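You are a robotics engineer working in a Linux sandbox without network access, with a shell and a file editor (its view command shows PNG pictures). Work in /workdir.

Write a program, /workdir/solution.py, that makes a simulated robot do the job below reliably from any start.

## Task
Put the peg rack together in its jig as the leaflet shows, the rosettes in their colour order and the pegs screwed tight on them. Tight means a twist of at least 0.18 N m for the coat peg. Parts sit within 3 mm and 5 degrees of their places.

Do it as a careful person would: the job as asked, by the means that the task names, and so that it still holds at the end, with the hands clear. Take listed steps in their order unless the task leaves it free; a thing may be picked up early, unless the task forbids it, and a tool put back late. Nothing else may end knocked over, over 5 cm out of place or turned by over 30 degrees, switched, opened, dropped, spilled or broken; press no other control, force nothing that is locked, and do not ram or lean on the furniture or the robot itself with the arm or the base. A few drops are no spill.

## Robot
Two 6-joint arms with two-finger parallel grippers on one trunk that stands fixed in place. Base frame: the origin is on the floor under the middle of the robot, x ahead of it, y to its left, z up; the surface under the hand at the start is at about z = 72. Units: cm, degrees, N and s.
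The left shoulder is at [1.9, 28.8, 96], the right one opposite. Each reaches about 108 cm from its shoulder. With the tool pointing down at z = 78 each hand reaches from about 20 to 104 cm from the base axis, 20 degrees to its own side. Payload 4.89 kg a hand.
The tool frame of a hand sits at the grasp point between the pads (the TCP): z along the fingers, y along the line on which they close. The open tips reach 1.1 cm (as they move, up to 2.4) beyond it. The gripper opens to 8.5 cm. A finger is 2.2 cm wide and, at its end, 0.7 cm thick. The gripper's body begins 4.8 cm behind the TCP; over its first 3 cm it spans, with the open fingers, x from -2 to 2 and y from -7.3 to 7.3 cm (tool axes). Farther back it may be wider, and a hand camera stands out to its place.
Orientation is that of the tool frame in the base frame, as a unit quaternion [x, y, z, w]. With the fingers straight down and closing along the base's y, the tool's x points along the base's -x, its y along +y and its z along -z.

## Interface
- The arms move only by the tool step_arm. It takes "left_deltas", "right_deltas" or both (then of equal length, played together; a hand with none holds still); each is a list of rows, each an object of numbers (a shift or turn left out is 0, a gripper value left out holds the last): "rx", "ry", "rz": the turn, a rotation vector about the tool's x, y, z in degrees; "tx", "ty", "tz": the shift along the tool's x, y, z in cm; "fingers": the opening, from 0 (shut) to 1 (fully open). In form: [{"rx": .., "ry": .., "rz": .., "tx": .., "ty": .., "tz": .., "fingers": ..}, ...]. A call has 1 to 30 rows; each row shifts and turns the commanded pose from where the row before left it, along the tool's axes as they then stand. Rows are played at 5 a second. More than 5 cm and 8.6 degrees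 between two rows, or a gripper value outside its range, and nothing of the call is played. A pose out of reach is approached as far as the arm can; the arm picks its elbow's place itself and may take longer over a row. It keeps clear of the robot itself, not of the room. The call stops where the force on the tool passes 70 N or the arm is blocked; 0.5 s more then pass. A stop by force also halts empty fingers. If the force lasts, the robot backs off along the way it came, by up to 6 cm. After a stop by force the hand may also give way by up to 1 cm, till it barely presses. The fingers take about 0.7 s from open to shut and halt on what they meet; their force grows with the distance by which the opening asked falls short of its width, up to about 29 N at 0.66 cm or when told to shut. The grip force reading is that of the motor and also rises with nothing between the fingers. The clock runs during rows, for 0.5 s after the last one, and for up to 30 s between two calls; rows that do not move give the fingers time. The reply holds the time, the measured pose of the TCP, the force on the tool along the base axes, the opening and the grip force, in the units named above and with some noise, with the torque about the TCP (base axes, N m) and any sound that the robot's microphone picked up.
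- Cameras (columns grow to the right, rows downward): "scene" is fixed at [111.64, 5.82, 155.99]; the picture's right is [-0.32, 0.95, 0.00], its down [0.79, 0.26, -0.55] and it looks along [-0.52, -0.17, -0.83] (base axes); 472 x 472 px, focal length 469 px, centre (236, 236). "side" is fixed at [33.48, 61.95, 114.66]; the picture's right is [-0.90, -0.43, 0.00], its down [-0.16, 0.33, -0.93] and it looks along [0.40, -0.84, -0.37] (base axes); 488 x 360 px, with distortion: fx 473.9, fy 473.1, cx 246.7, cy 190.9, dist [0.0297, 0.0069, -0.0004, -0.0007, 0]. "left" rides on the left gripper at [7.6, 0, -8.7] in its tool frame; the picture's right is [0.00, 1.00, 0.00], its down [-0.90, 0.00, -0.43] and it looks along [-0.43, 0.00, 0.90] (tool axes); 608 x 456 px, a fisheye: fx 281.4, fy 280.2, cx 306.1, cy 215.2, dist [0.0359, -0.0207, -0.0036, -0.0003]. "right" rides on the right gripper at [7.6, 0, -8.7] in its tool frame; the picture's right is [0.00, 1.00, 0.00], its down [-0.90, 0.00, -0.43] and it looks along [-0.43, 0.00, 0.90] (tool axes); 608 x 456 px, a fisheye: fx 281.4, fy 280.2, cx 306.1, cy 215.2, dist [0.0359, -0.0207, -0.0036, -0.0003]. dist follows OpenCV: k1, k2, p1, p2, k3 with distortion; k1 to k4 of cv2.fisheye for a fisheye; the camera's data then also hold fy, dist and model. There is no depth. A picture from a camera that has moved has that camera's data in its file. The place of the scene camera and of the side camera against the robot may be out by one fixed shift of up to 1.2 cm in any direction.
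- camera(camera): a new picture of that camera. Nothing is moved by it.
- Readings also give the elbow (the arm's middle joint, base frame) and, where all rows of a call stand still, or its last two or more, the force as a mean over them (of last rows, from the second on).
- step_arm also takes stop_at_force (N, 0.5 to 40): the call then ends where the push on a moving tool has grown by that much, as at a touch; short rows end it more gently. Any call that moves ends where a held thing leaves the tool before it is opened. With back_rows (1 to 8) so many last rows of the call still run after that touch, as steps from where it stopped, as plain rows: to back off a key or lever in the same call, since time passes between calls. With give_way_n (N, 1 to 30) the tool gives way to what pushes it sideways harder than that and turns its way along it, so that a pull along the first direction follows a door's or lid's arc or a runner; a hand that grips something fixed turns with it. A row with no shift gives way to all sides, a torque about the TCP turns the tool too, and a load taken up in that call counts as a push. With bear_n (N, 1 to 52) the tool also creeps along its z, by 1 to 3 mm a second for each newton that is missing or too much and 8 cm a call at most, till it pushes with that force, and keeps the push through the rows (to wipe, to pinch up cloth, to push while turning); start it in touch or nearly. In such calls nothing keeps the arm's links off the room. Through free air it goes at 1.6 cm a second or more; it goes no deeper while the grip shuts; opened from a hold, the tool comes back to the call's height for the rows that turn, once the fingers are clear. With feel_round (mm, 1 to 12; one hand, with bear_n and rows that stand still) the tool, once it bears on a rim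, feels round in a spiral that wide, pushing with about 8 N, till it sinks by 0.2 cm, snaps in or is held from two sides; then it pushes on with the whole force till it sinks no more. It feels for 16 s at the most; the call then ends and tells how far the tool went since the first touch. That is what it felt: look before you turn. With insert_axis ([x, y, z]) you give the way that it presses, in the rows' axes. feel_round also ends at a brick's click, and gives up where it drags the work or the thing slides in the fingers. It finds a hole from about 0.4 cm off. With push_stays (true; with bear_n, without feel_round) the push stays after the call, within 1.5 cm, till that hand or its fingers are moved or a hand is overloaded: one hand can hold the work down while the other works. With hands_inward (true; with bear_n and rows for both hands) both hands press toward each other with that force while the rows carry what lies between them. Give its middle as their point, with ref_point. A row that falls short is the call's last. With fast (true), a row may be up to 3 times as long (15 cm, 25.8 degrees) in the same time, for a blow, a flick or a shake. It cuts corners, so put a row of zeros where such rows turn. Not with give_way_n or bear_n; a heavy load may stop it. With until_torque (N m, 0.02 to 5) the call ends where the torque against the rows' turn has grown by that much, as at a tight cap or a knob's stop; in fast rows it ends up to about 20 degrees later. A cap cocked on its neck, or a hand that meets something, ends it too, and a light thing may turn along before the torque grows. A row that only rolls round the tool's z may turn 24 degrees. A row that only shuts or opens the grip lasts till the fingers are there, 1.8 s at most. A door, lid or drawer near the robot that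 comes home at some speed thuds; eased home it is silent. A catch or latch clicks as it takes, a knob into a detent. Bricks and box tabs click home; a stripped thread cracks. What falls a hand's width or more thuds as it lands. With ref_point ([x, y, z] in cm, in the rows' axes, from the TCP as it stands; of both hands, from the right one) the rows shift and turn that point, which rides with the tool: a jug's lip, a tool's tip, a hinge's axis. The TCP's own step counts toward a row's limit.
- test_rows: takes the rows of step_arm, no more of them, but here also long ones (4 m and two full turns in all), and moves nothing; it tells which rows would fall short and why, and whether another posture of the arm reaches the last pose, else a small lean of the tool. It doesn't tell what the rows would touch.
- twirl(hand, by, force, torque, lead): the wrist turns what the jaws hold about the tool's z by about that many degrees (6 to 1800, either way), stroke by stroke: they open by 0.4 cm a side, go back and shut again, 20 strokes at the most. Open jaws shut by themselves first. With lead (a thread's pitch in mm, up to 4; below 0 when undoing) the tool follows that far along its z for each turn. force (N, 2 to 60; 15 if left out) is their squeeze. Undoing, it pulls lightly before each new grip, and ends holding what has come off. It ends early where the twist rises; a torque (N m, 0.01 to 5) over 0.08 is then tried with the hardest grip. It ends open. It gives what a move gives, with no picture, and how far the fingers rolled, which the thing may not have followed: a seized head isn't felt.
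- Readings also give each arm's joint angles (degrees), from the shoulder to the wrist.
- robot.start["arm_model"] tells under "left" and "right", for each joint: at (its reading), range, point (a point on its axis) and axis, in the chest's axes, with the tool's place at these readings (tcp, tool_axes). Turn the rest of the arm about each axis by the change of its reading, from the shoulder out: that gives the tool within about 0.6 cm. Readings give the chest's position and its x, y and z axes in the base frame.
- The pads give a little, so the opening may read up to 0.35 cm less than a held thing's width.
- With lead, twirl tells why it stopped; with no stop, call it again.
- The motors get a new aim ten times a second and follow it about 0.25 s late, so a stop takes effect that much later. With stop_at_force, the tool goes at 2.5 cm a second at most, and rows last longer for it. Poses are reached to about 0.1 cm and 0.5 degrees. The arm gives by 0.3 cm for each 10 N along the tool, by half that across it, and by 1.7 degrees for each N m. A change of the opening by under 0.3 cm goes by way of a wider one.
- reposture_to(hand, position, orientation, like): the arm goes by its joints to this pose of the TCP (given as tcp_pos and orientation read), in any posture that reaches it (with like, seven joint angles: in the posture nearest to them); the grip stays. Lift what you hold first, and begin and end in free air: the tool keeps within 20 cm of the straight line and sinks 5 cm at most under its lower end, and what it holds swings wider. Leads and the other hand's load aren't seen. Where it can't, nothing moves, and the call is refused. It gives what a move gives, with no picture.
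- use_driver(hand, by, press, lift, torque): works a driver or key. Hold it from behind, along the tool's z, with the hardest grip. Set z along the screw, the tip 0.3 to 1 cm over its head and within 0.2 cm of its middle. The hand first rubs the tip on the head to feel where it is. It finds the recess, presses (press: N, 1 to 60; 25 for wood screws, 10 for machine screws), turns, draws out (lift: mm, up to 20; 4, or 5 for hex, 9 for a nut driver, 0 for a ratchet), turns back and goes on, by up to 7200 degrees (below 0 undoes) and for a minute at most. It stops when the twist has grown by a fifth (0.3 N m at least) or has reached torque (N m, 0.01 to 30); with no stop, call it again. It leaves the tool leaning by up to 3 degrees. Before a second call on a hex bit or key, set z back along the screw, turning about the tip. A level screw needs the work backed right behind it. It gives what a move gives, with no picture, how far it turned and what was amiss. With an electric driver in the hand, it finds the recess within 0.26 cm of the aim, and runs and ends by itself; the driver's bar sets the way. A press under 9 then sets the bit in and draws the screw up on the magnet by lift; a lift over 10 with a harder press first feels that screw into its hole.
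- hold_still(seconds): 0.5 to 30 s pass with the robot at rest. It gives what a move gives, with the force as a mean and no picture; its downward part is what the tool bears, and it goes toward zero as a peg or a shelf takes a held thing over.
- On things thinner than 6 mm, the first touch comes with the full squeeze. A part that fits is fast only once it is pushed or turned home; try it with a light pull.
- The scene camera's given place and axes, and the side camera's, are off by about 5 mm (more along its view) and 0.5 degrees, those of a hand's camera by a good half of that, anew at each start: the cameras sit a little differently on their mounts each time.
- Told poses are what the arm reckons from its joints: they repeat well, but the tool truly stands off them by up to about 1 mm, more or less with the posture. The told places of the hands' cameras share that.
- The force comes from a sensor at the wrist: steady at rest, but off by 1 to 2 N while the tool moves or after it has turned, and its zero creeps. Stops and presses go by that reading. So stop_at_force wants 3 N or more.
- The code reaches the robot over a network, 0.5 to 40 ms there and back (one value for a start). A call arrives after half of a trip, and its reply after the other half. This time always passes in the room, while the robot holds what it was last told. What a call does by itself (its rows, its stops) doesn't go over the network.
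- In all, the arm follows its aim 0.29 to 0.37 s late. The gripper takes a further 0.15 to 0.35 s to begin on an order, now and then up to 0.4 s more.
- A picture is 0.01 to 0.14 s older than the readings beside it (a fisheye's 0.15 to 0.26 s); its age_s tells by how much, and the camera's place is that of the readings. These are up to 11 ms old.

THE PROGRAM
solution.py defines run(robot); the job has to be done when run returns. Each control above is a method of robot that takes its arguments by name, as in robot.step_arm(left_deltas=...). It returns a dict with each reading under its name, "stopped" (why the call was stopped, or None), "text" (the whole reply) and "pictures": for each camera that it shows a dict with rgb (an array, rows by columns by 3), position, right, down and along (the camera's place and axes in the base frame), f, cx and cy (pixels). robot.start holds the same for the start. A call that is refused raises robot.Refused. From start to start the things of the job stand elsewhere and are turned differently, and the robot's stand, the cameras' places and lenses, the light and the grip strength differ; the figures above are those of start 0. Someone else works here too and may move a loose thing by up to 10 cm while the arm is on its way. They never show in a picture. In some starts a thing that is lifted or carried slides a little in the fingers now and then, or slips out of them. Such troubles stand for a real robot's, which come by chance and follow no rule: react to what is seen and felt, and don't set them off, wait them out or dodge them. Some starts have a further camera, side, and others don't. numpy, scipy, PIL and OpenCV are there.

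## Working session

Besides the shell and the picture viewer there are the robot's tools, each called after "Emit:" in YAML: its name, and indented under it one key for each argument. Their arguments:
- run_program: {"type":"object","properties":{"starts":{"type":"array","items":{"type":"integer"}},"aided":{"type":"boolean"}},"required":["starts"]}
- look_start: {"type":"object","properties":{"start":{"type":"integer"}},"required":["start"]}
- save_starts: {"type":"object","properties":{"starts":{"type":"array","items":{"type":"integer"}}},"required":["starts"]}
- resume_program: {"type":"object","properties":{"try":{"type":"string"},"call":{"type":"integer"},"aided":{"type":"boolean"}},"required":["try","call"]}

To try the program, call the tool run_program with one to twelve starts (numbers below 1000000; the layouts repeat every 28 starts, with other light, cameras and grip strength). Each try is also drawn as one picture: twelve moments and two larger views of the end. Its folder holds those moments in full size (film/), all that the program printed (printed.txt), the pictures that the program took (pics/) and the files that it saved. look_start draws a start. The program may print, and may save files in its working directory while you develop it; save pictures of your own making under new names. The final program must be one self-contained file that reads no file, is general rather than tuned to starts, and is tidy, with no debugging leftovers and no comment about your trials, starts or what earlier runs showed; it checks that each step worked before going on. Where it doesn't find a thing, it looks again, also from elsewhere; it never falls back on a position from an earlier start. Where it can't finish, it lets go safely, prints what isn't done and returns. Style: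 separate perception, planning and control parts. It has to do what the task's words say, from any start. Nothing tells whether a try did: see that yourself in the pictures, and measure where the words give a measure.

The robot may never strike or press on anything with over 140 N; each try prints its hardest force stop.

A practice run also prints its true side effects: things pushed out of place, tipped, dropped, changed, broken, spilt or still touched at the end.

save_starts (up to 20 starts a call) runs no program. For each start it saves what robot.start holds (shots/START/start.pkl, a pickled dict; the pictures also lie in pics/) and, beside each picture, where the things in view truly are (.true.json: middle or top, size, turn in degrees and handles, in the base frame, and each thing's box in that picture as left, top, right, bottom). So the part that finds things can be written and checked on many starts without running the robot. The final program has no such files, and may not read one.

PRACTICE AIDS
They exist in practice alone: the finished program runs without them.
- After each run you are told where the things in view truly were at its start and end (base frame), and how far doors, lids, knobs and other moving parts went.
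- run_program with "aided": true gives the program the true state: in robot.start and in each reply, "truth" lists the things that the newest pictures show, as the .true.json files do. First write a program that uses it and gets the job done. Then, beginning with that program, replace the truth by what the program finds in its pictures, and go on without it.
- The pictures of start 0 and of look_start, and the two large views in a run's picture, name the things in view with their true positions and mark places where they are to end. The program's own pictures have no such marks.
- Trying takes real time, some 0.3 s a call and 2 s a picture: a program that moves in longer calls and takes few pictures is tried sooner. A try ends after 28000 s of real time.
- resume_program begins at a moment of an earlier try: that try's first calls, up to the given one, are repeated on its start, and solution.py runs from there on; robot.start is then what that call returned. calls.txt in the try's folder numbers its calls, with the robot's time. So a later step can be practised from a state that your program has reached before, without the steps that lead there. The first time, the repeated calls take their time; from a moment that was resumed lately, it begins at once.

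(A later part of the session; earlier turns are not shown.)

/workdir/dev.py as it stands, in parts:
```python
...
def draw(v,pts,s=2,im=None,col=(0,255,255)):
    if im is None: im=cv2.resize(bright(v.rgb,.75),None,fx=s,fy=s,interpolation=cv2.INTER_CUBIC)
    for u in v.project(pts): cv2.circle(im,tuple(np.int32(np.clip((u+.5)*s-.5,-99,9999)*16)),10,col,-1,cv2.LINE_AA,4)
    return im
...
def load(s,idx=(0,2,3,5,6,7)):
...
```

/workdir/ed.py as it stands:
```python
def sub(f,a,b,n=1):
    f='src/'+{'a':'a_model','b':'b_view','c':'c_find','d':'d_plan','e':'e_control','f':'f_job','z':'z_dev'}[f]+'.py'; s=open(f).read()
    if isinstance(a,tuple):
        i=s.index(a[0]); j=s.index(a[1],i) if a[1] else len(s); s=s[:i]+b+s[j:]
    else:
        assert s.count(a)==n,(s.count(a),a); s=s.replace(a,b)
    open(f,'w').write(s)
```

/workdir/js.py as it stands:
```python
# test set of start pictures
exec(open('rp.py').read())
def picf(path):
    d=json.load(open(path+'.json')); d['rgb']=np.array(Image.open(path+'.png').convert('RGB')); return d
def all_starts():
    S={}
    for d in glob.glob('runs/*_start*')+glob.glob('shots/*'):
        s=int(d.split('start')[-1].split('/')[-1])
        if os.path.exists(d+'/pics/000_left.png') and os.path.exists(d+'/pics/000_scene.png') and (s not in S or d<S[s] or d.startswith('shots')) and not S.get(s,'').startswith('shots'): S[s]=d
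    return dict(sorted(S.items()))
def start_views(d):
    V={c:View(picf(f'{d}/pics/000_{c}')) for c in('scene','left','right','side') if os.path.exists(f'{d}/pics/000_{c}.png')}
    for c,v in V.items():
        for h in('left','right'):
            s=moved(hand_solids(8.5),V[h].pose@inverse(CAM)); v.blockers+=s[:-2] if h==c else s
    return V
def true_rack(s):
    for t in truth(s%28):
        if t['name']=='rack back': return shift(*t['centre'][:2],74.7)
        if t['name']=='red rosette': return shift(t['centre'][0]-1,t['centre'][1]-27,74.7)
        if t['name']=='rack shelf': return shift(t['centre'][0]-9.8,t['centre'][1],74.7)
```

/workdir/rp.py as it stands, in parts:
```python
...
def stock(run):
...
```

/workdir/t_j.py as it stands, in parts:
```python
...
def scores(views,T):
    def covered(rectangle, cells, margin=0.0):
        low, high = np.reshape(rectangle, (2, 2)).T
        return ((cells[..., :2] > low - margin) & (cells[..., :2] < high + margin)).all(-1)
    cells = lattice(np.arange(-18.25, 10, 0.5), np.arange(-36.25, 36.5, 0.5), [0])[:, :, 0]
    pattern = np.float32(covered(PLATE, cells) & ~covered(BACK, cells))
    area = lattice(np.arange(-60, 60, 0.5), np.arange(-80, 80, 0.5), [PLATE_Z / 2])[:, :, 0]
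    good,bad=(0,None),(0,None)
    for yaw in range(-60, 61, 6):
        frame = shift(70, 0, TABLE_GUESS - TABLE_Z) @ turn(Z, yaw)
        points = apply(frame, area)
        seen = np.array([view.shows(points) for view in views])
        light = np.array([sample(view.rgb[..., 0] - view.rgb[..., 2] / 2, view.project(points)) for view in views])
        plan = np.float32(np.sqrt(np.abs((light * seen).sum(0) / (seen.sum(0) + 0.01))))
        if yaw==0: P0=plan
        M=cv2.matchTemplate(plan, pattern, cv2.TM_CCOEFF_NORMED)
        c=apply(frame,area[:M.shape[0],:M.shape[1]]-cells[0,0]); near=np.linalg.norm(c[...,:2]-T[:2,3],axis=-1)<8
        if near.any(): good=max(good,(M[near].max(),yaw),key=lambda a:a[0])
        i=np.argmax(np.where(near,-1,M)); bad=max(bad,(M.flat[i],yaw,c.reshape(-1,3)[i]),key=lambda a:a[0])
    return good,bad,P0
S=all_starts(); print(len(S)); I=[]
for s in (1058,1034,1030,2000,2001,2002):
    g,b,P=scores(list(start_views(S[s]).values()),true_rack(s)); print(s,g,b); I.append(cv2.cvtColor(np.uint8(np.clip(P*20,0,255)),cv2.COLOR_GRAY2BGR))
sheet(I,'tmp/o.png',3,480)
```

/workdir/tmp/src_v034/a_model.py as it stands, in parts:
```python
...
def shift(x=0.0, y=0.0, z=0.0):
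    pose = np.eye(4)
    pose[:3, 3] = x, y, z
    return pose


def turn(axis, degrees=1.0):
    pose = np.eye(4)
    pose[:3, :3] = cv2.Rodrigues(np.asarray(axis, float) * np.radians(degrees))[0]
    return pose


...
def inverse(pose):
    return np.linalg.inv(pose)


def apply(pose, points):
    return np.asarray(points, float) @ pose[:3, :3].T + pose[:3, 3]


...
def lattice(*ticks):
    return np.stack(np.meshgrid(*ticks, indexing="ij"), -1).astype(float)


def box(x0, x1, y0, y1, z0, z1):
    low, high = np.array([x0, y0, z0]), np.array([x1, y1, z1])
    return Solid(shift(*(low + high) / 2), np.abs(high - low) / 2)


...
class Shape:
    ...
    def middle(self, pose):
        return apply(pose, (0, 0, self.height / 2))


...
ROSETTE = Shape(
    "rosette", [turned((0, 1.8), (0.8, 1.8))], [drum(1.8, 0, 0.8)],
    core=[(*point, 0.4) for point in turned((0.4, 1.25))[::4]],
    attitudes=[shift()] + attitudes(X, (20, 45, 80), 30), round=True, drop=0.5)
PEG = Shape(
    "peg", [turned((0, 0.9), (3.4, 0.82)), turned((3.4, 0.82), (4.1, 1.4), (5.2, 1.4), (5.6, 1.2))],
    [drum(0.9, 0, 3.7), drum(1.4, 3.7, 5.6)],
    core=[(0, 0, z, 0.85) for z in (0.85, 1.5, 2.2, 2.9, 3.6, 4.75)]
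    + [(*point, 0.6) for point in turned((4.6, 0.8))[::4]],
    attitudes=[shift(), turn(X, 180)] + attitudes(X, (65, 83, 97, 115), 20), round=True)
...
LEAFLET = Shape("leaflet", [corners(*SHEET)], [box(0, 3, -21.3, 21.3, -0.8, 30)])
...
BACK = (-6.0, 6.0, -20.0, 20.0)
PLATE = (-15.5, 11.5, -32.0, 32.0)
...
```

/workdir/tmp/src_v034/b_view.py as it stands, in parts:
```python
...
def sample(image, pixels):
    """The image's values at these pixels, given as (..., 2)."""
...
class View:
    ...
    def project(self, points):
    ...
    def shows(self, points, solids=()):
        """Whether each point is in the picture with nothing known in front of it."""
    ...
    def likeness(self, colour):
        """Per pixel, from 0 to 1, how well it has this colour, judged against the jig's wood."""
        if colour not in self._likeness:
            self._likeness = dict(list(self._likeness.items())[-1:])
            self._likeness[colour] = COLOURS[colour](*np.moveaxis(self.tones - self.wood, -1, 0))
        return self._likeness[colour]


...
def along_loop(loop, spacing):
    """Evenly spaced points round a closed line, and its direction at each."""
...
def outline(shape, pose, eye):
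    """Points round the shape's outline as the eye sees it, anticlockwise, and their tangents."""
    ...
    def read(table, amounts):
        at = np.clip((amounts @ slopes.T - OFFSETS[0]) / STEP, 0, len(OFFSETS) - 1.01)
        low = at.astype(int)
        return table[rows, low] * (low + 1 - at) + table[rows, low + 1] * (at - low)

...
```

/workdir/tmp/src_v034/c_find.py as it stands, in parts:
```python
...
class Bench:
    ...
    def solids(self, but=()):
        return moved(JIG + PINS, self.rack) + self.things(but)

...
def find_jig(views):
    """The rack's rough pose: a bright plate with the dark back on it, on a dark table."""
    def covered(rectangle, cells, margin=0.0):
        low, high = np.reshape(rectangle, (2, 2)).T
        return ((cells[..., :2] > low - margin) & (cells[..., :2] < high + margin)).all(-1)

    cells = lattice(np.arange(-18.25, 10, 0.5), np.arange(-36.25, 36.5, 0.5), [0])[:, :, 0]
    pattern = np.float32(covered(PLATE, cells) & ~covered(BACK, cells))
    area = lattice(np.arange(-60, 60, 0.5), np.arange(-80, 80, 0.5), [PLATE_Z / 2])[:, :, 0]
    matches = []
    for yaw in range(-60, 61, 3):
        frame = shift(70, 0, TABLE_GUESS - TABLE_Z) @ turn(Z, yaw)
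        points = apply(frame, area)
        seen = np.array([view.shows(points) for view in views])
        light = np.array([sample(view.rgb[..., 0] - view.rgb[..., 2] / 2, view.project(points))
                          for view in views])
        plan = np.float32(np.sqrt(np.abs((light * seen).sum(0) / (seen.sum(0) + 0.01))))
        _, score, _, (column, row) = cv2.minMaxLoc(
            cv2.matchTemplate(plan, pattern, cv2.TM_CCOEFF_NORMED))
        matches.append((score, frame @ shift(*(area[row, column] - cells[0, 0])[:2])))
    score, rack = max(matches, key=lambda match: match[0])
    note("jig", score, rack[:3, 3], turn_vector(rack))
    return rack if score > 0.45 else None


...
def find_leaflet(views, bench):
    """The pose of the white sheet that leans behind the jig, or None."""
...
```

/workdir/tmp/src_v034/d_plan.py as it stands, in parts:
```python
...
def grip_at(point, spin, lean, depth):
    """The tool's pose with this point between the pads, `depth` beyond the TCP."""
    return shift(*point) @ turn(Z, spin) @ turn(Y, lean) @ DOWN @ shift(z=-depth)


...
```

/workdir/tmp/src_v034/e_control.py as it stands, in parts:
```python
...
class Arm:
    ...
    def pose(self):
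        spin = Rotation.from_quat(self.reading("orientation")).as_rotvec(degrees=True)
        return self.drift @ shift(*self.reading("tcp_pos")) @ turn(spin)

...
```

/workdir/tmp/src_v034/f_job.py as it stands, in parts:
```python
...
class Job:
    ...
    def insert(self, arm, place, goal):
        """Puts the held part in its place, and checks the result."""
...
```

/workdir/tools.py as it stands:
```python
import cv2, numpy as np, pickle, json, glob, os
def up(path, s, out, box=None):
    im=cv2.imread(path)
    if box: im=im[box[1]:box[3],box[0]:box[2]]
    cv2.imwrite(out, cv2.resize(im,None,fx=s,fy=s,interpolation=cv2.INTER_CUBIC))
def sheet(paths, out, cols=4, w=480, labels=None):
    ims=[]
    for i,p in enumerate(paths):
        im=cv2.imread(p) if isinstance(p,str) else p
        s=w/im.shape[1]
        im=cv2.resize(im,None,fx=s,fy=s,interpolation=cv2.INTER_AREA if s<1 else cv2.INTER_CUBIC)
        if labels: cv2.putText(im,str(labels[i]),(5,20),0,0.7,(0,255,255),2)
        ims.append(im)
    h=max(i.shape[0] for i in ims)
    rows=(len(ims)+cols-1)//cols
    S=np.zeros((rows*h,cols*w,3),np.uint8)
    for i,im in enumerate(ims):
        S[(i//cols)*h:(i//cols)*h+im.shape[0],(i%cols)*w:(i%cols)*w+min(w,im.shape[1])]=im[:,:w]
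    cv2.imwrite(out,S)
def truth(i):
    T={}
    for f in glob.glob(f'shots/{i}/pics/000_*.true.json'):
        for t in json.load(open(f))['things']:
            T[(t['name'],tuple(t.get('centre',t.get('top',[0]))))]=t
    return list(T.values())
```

View /workdir/tmp/o.png

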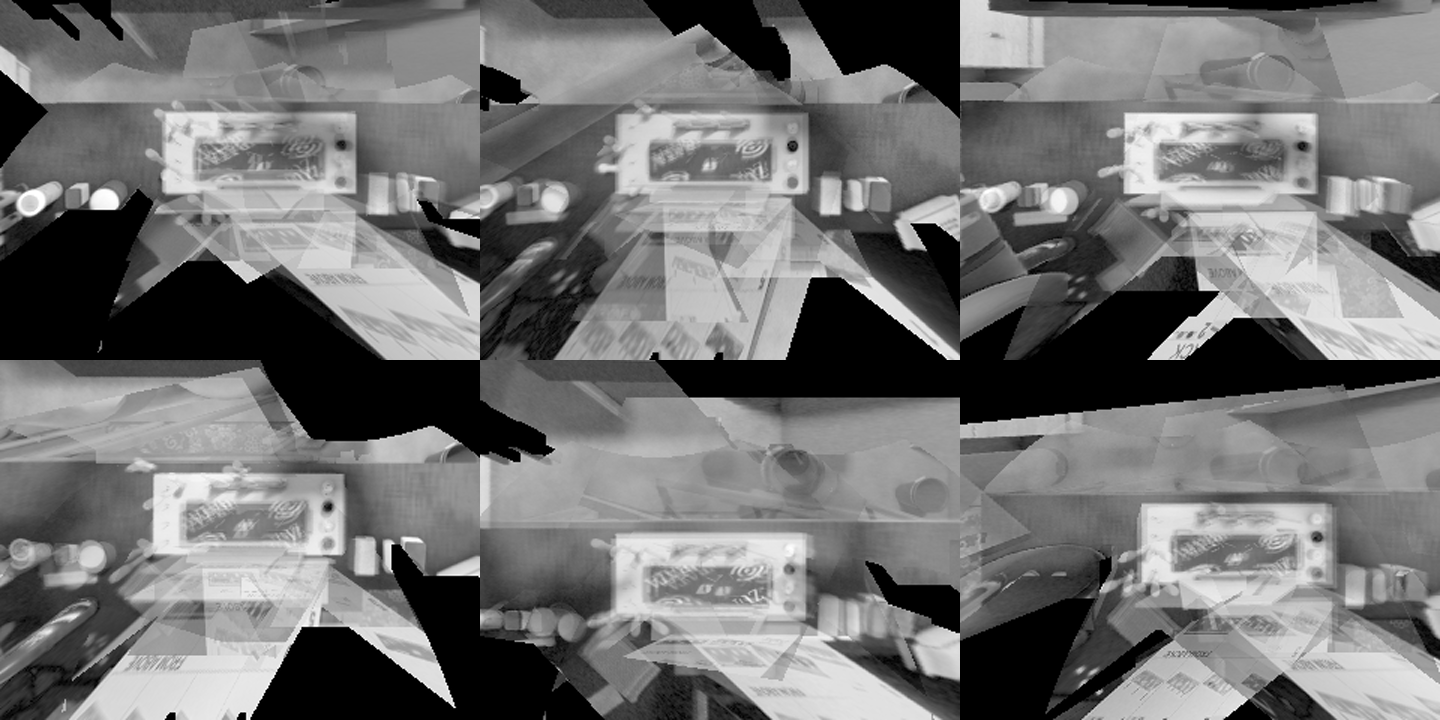

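```bash
cd /workdir && python - <<'E'
import sys; sys.path.insert(0,'.')
from ed import sub
sub('c', """        _, score, _, (column, row) = cv2.minMaxLoc(
            cv2.matchTemplate(plan, pattern, cv2.TM_CCOEFF_NORMED))
""", """        in_view = cv2.matchTemplate(np.float32(seen.any(0)), pattern / pattern.sum(), cv2.TM_CCORR)
        _, score, _, (column, row) = cv2.minMaxLoc(
            np.where(in_view > 0.5, cv2.matchTemplate(plan, pattern, cv2.TM_CCOEFF_NORMED), 0))
""")
sub('c', """    def covered(rectangle, cells, margin=0.0):
        low, high = np.reshape(rectangle, (2, 2)).T
        return ((cells[..., :2] > low - margin) & (cells[..., :2] < high + margin)).all(-1)
""", """    def covered(rectangle, cells):
        low, high = np.reshape(rectangle, (2, 2)).T
        return ((cells[..., :2] > low) & (cells[..., :2] < high)).all(-1)
""")
s=open('t_j.py').read()
s=s.replace("M=cv2.matchTemplate(plan, pattern, cv2.TM_CCOEFF_NORMED)","M=np.where(cv2.matchTemplate(np.float32(seen.any(0)), pattern / pattern.sum(), cv2.TM_CCORR)>.5,cv2.matchTemplate(plan, pattern, cv2.TM_CCOEFF_NORMED),0)")
s=s[:s.index("S=all_starts()")]+'''S=all_starts()
for s in list(S)[int(sys.argv[1])::2]:
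    g,b,P=scores(list(start_views(S[s]).values()),true_rack(s)); print(s,'%.2f %d | %.2f %d | %.2f'%(g[0],g[1],b[0],b[1],g[0]-b[0]),b[2][:2]-true_rack(s)[:2,3],flush=True)
'''
open('t_j.py','w').write(s)
E
export OMP_NUM_THREADS=1 OPENBLAS_NUM_THREADS=1; (python t_j.py 0 > tmp/j0.txt & python t_j.py 1 > tmp/j1.txt; wait); cat tmp/j0.txt tmp/j1.txt > tmp/j.txt; wc -l tmp/j.txt; sort -k2 -n tmp/j.txt | head -6; echo; sort -k5 -n -r tmp/j.txt | head -6; echo; sort -k8 -n tmp/j.txt | head -6
```

```text
Still running in the background as job /tmp/bash_jobs.1000/478fde0b453a (pid 18444).
```

```bash
cd /workdir && python - <<'E'
from tools import sheet; import glob
F=sorted(glob.glob('runs/034_start1034/pics/*.png'))[:20]
sheet(F,'tmp/o.png',5,330,[f[-13:-4] for f in F])
E
```

```text
(no output)
```

View /workdir/tmp/o.png

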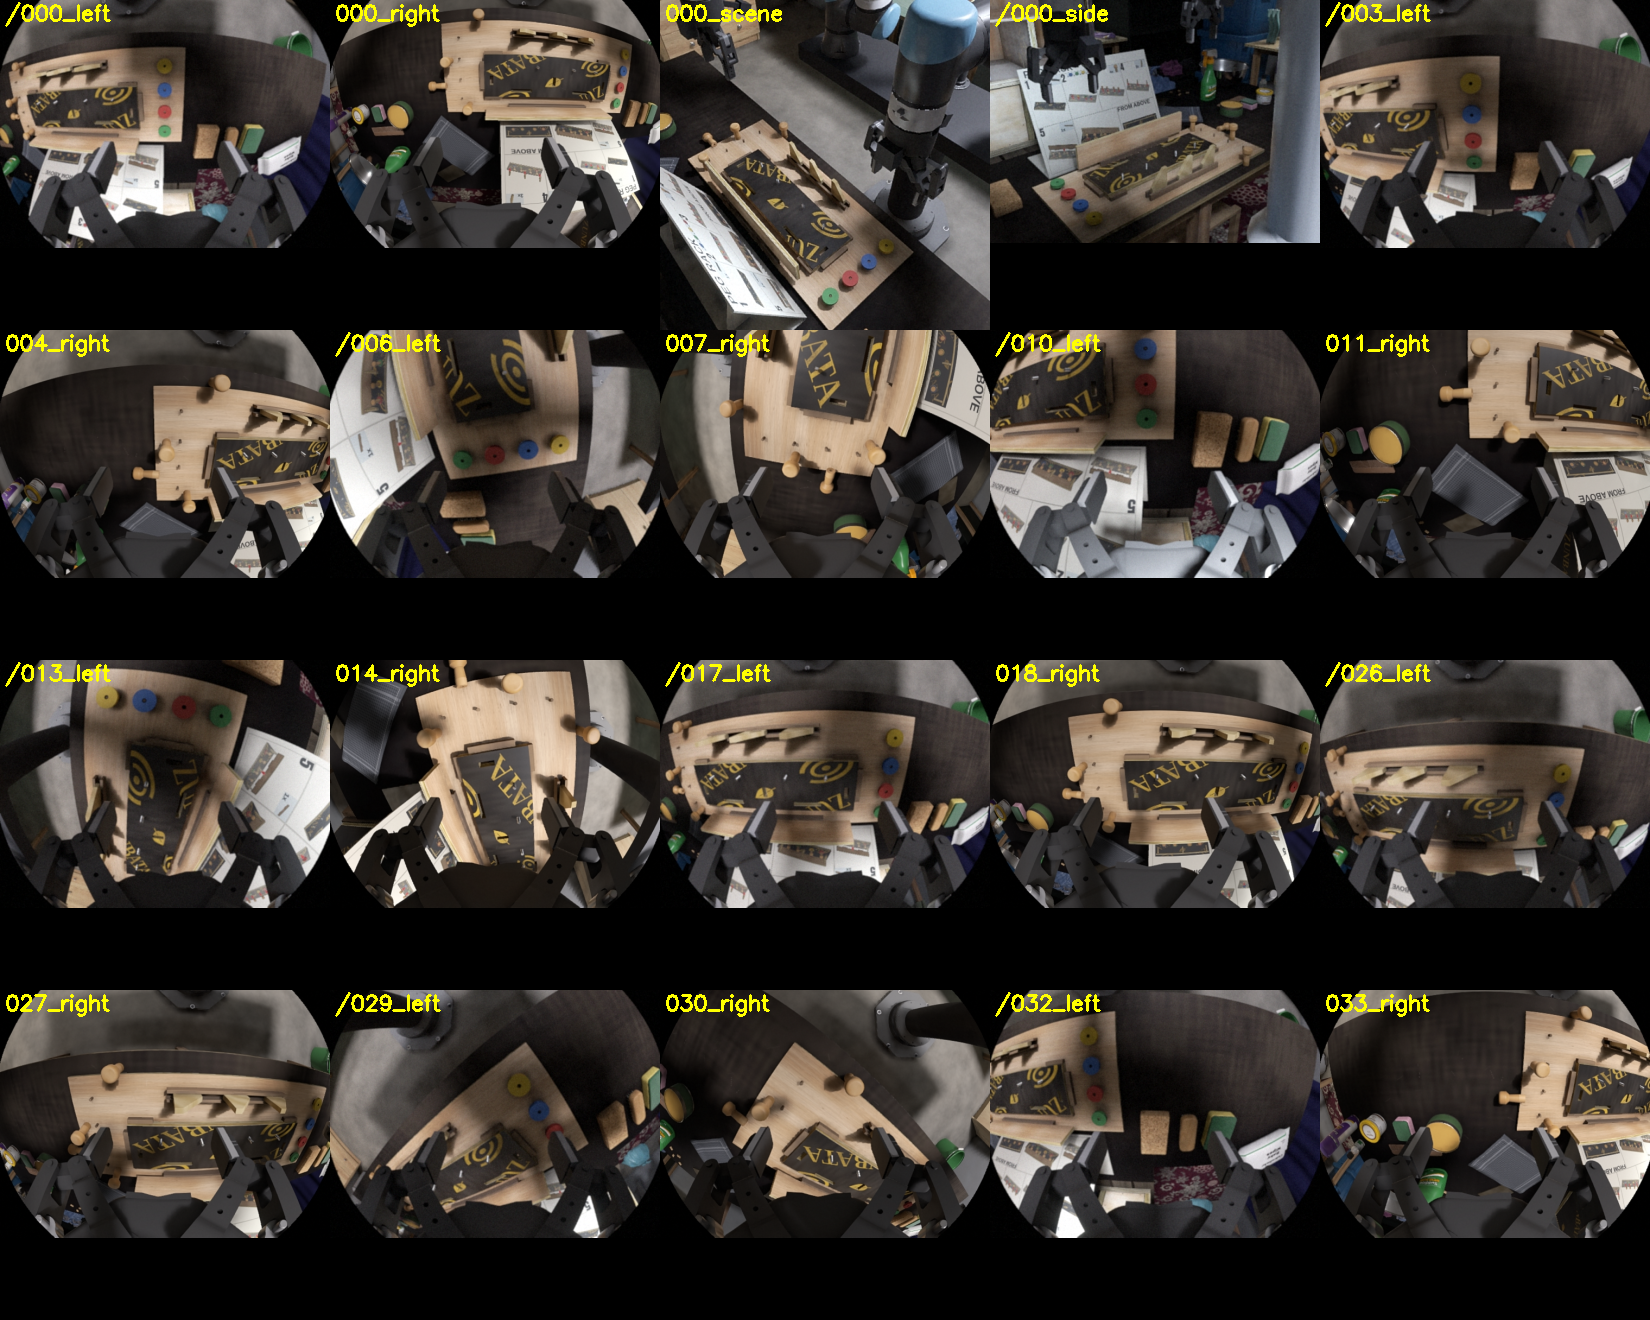

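```bash
cd /workdir && cat > t_lf2.py <<'E'
exec(open('js.py').read())
_fo=fit_outline; LAST=[]
def fit_outline(*a,**k):
    r=_fo(*a,**k); LAST.append((a[2],*r)); return r
run='034_start1034'
b,V,m=stock(run); print(six(b.rack))
print([ (t['centre'],t['yaw']) for s in (1034,26,2014) for t in truth(s) if 'leaflet' in t['name']])
p=find_leaflet(V,b); g,p,s=LAST[-1]; print(six(inverse(b.rack)@g),six(inverse(b.rack)@p),s, LEAFLET.middle(p))
I=[]
for v in V:
    P,T=outline(LEAFLET,p,v.pose[:3,3]); ok=v.shows(P,b.solids()); print(ok.sum(),end=' ')
    im=draw(v,P[ok],1); P,T=outline(LEAFLET,g,v.pose[:3,3]); im=draw(v,P,1,im,(255,0,0))
    I.append(im[...,::-1].copy())
sheet([I[i] for i in(1,2,3,6,7,8)]+[cv2.cvtColor(np.uint8(255*V[i].likeness('paper')),8) for i in (1,2,7)],'tmp/o.png',3,560)
E
OMP_NUM_THREADS=1 python t_lf2.py; wc -l tmp/j0.txt
```

```text
jig 0.67 [63.75 -3.25 74.7 ] [0. 0. 0.]
[63.55 -2.98 74.7   0.    0.    0.04]
[]
leaflet None [12.99  5.64 -1.97  0.05 22.   -0.27]
[13.    6.   -1.97 -0.   22.    0.  ] [12.99  5.64 -1.97  0.05 22.   -0.27] None [82.11  2.64 86.5 ]
16 13 24 19 13 0 10 7 6 15 73 tmp/j0.txt
```

View /workdir/tmp/o.png

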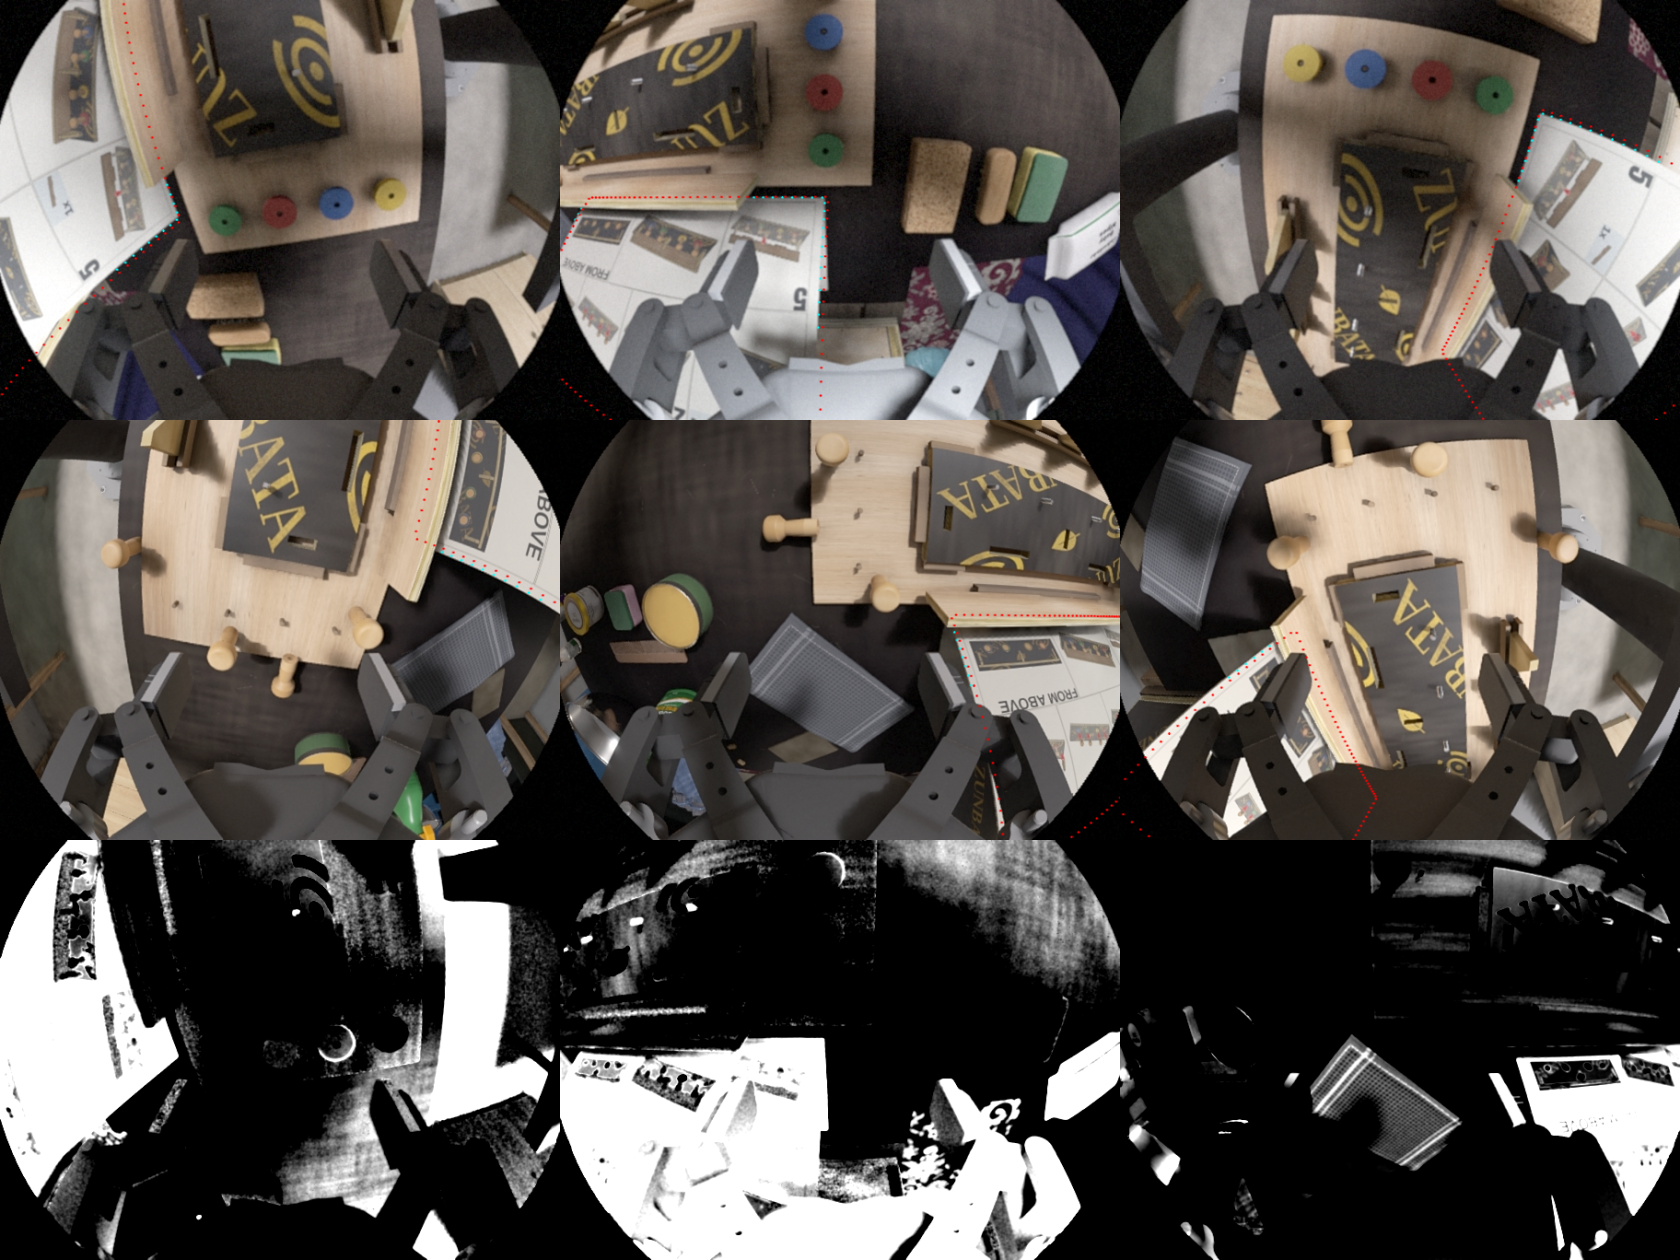

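```bash
cd /workdir; cat /tmp/bash_jobs.1000/478fde0b453a/rc; cat /tmp/bash_jobs.1000/478fde0b453a/stdout; wc -l tmp/j0.txt tmp/j1.txt; diff -r src tmp/src_v034; grep -n "spacing = \|>= 25" src/*.py; grep -h " leaflet \| sheet " runs/02*/notes.txt | awk '{print $4, $5}' | sort -k1,1 -k2,2n | awk '{a[$1]=a[$1]" "$2} END{for(k in a) print k, a[k]}' | cut -c1-500
```

```text
0
160 tmp/j.txt
207 0.57 0 | 0.35 0 | 0.21 [-0.75 24.25]
24 0.57 0 | 0.36 24 | 0.21 [-31.77 -37.7 ]
445 0.57 0 | 0.36 18 | 0.21 [-20.96  12.78]
297 0.58 0 | 0.41 48 | 0.17 [54.63  6.05]
1053 0.59 0 | 0.39 30 | 0.20 [-16.49  14.66]
421 0.59 0 | 0.42 48 | 0.18 [56.3  -0.42]

1014 0.76 0 | 0.56 0 | 0.20 [-31.75 -50.75]
10 0.70 0 | 0.50 0 | 0.19 [ 0.25 -8.25]
2010 0.63 0 | 0.49 0 | 0.14 [-31.75 -35.75]
117 0.71 0 | 0.49 6 | 0.22 [-42.3   25.32]
110 0.61 0 | 0.49 0 | 0.12 [-32.75 -26.25]
1 0.77 0 | 0.48 0 | 0.29 [-31.75 -22.75]

110 0.61 0 | 0.49 0 | 0.12 [-32.75 -26.25]
2010 0.63 0 | 0.49 0 | 0.14 [-31.75 -35.75]
297 0.58 0 | 0.41 48 | 0.17 [54.63  6.05]
426 0.63 0 | 0.46 -6 | 0.17 [-30.32  27.79]
23 0.63 0 | 0.45 30 | 0.18 [-31.13 -19.98]
26 0.62 0 | 0.44 0 | 0.18 [ 0.25 -8.25]
  80 tmp/j0.txt
  80 tmp/j1.txt
 160 total
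diff -r src/c_find.py tmp/src_v034/c_find.py
114c114
<     def covered(rectangle, cells):
---
>     def covered(rectangle, cells, margin=0.0):
116c116
<         return ((cells[..., :2] > low) & (cells[..., :2] < high)).all(-1)
---
>         return ((cells[..., :2] > low - margin) & (cells[..., :2] < high + margin)).all(-1)
129d128
<         in_view = cv2.matchTemplate(np.float32(seen.any(0)), pattern / pattern.sum(), cv2.TM_CCORR)
131c130
<             np.where(in_view > 0.5, cv2.matchTemplate(plan, pattern, cv2.TM_CCOEFF_NORMED), 0))
---
>             cv2.matchTemplate(plan, pattern, cv2.TM_CCOEFF_NORMED))
src/b_view.py:128:    spacing = sum(np.linalg.norm(loop - np.roll(loop, 1, 0), axis=1).sum() for loop in loops) / 120
src/c_find.py:17:            if seen.sum() >= 25:
leaflet  None 0.27 0.27 0.27 0.27 0.29 0.31 0.32 0.32 0.37 0.38 0.38 0.4 0.41 0.41 0.42 0.44 0.47 0.47 0.47 0.48 0.49 0.49 0.5 0.52 0.52 0.54 0.54 0.54 0.55 0.56 0.57 0.57 0.57 0.57 0.58 0.58 0.58 0.6 0.6 0.6 0.61 0.61 0.61 0.61 0.62 0.62 0.62 0.63 0.64 0.65 0.66
sheet  0.29 0.3 0.32 0.33 0.33 0.35 0.37 0.38 0.39 0.4 0.41 0.42 0.43 0.43 0.43 0.43 0.44 0.46 0.46 0.46 0.46 0.46 0.48 0.49 0.49 0.5 0.51 0.52 0.52 0.53 0.53 0.53 0.54 0.56 0.56 0.59 0.59 0.59 0.6 0.6 0.6 0.61 0.61 0.61 0.61 0.62 0.62 0.62 0.62 0.62 0.68
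```

```bash
cd /workdir && cat > t_sp.py <<'E'
import glob,pickle,numpy as np,re
from scipy.spatial.transform import Rotation
n=0;k=0
for f in sorted(glob.glob('runs/0[123]*/log.pkl')):
    if f[5:8] not in('018','020','023','024','030'): continue
    try: L=pickle.load(open(f,'rb'))
    except Exception: continue
    N=open(f.replace('log.pkl','notes.txt')).read().split('\n')
    for c in('blue','green','yellow','red'):
        H=[(e['n'],t['yaw'],t['centre'][2],t['centre'][1]) for e in L for t in (e.get('truth') or []) if t['name']==c+' rosette']
        G=[l for l in N if 'gripped '+c in l]; T=[l for l in N if 'transfer '+c in l]
        if not H or len(G)!=1: continue
        n+=1
        S=[h for i,h in enumerate(H) if i==0 or h[1:]!=H[i-1][1:]]
        nums=re.findall(r'\[([^\]]*)\]',T[0]); yaws=[x.split()[-1] for x in nums[1:]]
        if abs(H[-1][1]+90)>6 or n%25==0: k+=abs(H[-1][1]+90)>6; print(f[5:-8],c,'tool yaws',yaws,'w',G[0].split('rosette')[1].split()[0],[(h[0],h[1],h[2]) for h in S[:4]],'end',H[-1][1])
print(k,n)
E
python t_sp.py
```

```text
018_start100 green tool yaws ['-14.58', '-0.'] w 3.47 [(22, -90.0, 74.3), (50, -75.0, 78.6), (55, -75.0, 75.1), (127, -75.0, 75.1)] end -75.0
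018_start110 green tool yaws ['-14.86', '0.'] w 3.48 [(22, -90.0, 74.3), (50, -75.0, 78.5), (55, -75.0, 75.1)] end -75.0
018_start113 green tool yaws ['-13.56', '0.'] w 3.48 [(22, -90.0, 74.3), (50, -76.0, 78.4), (55, -76.0, 75.1), (127, -76.0, 75.1)] end -76.0
018_start202 blue tool yaws ['2.72', '-0.'] w 3.6 [(22, -90.0, 74.3), (32, -112.0, 78.5), (37, -110.0, 75.1)] end -110.0
018_start202 green tool yaws ['-15.97', '0.'] w 3.48 [(22, -90.0, 74.3), (50, -75.0, 78.7), (55, -75.0, 75.1)] end -75.0
018_start204 green tool yaws ['-13.8', '0.'] w 3.48 [(22, -90.0, 74.3), (50, -76.0, 78.5), (55, -76.0, 75.1), (160, -76.0, 75.1)] end -76.0
018_start206 green tool yaws ['-15.35', '-0.'] w 3.49 [(22, -90.0, 74.3), (50, -75.0, 78.6), (51, -75.0, 78.6), (55, -75.0, 75.1)] end -75.0
018_start207 blue tool yaws ['1.06', '0.'] w 3.6 [(21, -90.0, 74.3), (47, -91.0, 78.6), (52, -91.0, 75.1), (145, -91.0, 75.1)] end -91.0
018_start207 green tool yaws ['-15.08', '0.'] w 3.49 [(21, -90.0, 74.3), (65, -75.0, 78.6), (70, -75.0, 75.1)] end -75.0
018_start210 green tool yaws ['-14.83', '0.'] w 3.47 [(22, -90.0, 74.3), (50, -75.0, 78.5), (55, -75.0, 75.1), (161, -75.0, 75.1)] end -75.0
018_start211 green tool yaws ['-14.71', '-0.'] w 3.48 [(22, -90.0, 74.3), (50, -75.0, 78.6), (55, -75.0, 75.1), (127, -75.0, 75.1)] end -75.0
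020_start280 green tool yaws ['-13.89', '0.'] w 3.48 [(22, -90.0, 74.3), (67, -76.0, 78.8), (68, -76.0, 78.8), (72, -75.0, 75.1)] end -75.0
020_start282 green tool yaws ['-14.92', '0.'] w 3.48 [(22, -90.0, 74.3), (50, -75.0, 78.8), (55, -75.0, 75.1), (227, -75.0, 75.1)] end -75.0
020_start284 green tool yaws ['-15.75', '-0.'] w 3.48 [(22, -90.0, 74.3), (82, -75.0, 78.5), (87, -75.0, 75.1), (223, -75.0, 75.1)] end -75.0
020_start286 green tool yaws ['-13.66', '0.'] w 3.48 [(22, -90.0, 74.3), (67, -76.0, 78.5), (73, -75.0, 75.1), (193, -75.0, 75.1)] end -75.0
020_start294 yellow tool yaws ['0.65', '0.'] w 3.6 [(21, -90.0, 74.3), (115, -90.0, 78.6), (120, -90.0, 75.1), (340, -90.0, 75.1)] end -90.0
023_start411 yellow tool yaws ['1.93', '0.'] w 3.6 [(22, -90.0, 74.3), (87, -92.0, 78.5), (92, -105.0, 75.1), (162, -105.0, 75.1)] end -105.0
023_start413 green tool yaws ['-30.', '-30.'] w 3.59 [(22, -90.0, 74.3), (72, -75.0, 75.1), (161, -76.0, 75.1), (211, -75.0, 75.1)] end -75.0
023_start413 yellow tool yaws ['-1.14', '0.'] w 3.59 [(22, -90.0, 74.3), (86, -75.0, 78.7), (91, -75.0, 75.1), (161, -75.0, 75.1)] end -75.0
023_start415 red tool yaws ['-0.16', '0.'] w 3.6 [(22, -90.0, 74.3), (102, -80.0, 78.6), (107, -77.0, 75.1), (269, -77.0, 75.1)] end -77.0
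023_start417 green tool yaws ['-30.39', '-30.'] w 3.6 [(22, -90.0, 74.3), (67, -89.0, 78.6), (72, -90.0, 75.1), (242, -90.0, 75.1)] end -90.0
024_start425 red tool yaws ['0.03', '-0.'] w 3.6 [(22, -90.0, 74.3), (117, -90.0, 78.5), (122, -90.0, 75.1)] end -90.0
030_start450 yellow tool yaws ['-0.28', '-0.'] w 3.6 [(22, -90.0, 74.3), (88, -70.0, 78.6), (94, -76.0, 75.1), (167, -76.0, 75.1)] end -76.0
19 121
```

```bash
cd /workdir && python - <<'E'
import sys; sys.path.insert(0,'.')
from ed import sub
sub('d', """        return [(depth - depths[0] + abs(lean) / 30, width, grip_at(height * Z, spin, lean, depth))
                for spin, lean, depth in ways]
""", """        ridges = range(0, 360, 30) if shape is ROSETTE else ()  # its rim has twelve flats
        return [(depth - depths[0] + abs(lean) / 30 + (spin in ridges), width,
                 grip_at(height * Z, spin, lean, depth)) for spin, lean, depth in ways]
""")
sub('d', """        spins = [turn(Z, spin) for spin in (range(0, 360, 30) if shape.round else (0,))]
        onward""", """        spins = [turn(Z, spin) for spin in range(0, 360, {ROSETTE: 15, PEG: 30}.get(shape, 360))]
        onward""")
sub('a', """    drop: float = 0.0  # from how high it may be let go
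""", """    drop: float = 0.0  # from how high it may be let go
    marks: int = 120  # at how many points its outline is compared with a picture
""")
sub('a', """[box(0, 3, -21.3, 21.3, -0.8, 30)])""", """[box(0, 3, -21.3, 21.3, -0.8, 30)], marks=480)""")
sub('b', """    spacing = sum(np.linalg.norm(loop - np.roll(loop, 1, 0), axis=1).sum() for loop in loops) / 120
""", """    length = sum(np.linalg.norm(loop - np.roll(loop, 1, 0), axis=1).sum() for loop in loops)
""")
sub('b', "points, tangents = along_loop(loop, spacing)\n        beside", "points, tangents = along_loop(loop, length / shape.marks)\n        beside")
E
cat > t_j2.py <<'E'
exec(open('js.py').read())
S=all_starts(); out={}
G=lattice(np.arange(-10,150,.5),np.arange(-100,100,.5),[73.8])[:,:,0]
for s in list(S)[int(sys.argv[1])::2]:
    V=start_views(S[s])
    out[s]=dict(T=true_rack(s),cams=list(V),seen=np.array([v.shows(G) for v in V.values()]),rgb=np.array([sample(v.rgb,v.project(G)) for v in V.values()]))
pickle.dump(out,open(f'tmp/plans{sys.argv[1]}.pkl','wb'))
E
export OMP_NUM_THREADS=1 OPENBLAS_NUM_THREADS=1; time (python t_j2.py 0 & python t_j2.py 1; wait)
cat > t_j3.py <<'E'
exec(open('js.py').read())
D={**pickle.load(open('tmp/plans0.pkl','rb')),**pickle.load(open('tmp/plans1.pkl','rb'))}
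def covered(rectangle, cells):
    low, high = np.reshape(rectangle, (2, 2)).T
    return ((cells[..., :2] > low) & (cells[..., :2] < high)).all(-1)
cells = lattice(np.arange(-18.25, 10, 0.5), np.arange(-36.25, 36.5, 0.5), [0])[:, :, 0]
pattern = np.float32(covered(PLATE, cells) & ~covered(BACK, cells))
area = lattice(np.arange(-60, 60, 0.5), np.arange(-80, 80, 0.5), [0])[:, :, 0]
darks=[covered(BACK,cells),cells[...,0]<PLATE[0],cells[...,1]<PLATE[2],cells[...,1]>PLATE[3]]
def ev(d,k,mode,drop):
    use=[i for i,c in enumerate(d['cams']) if c!=drop]
    seen=d['seen'][use]; rgb=np.float32(d['rgb'][use]); light=rgb[...,0]-k*rgb[...,2]
    P=np.float32(np.dstack([np.sqrt(np.maximum((light*seen).sum(0)/(seen.sum(0)+.01),0)),seen.any(0)]))
    g=b=0
    for yaw in (-48,-30,-18,-6,0,6,18,30,48):
        F=shift(70)@turn(Z,yaw); Q=apply(F,area); p=sample(P,((Q[...,:2]-(-10,-100))*2)[...,::-1]); plan,sn=np.ascontiguousarray(p[...,0]),np.ascontiguousarray(p[...,1])
        M=cv2.matchTemplate(plan,pattern,cv2.TM_CCOEFF_NORMED)
        if mode:
            C=[cv2.matchTemplate(plan,np.float32(pattern/pattern.sum()-x/x.sum()),cv2.TM_CCORR) for x in darks]
            M=M*np.clip(np.min(C,0)/(np.abs(np.mean(C,0))+.01)/.3,0,1)
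        M=np.where(cv2.matchTemplate(sn,pattern/pattern.sum(),cv2.TM_CCORR)>.5,M,0)
        c=apply(F,area[:M.shape[0],:M.shape[1]]-cells[0,0]); near=np.linalg.norm(c[...,:2]-d['T'][:2,3],axis=-1)<12
        g=max(g,M[near].max()); b=max(b,M[~near].max())
    return g,b
for k,mode in eval(sys.argv[1]):
    R=np.array([ev(d,k,mode,drop) for s,d in D.items() for drop in ('side' if s%2 else None,)]); m=R[:,0]-R[:,1]
    print(k,mode,'true',np.sort(R[:,0])[[0,1,2,80]],'false',np.sort(R[:,1])[[-1,-2,-3,80]],'margin',np.sort(m)[[0,1,2,80]],flush=True)
E
time (python t_j3.py "[(.5,0),(.5,1)]" & python t_j3.py "[(.9,0),(.75,0)]"; wait)
```

```text
0.5 0 true [0.55 0.57 0.59 0.7 ] false [0.56 0.49 0.49 0.36] margin [0.11 0.14 0.16 0.33]
0.9 0 true [0.54 0.58 0.59 0.66] false [0.56 0.53 0.52 0.36] margin [0.1  0.13 0.13 0.31]
0.75 0 true [0.56 0.57 0.59 0.68] false [0.57 0.51 0.5  0.36] margin [0.11 0.13 0.15 0.32]
0.5 1 true [0.55 0.57 0.59 0.7 ] false [0.55 0.47 0.46 0.34] margin [0.19 0.19 0.2  0.35]
real	0m44.316s
user	1m26.746s
sys	0m0.686s

real	0m21.380s
user	0m37.242s
sys	0m0.498s
```

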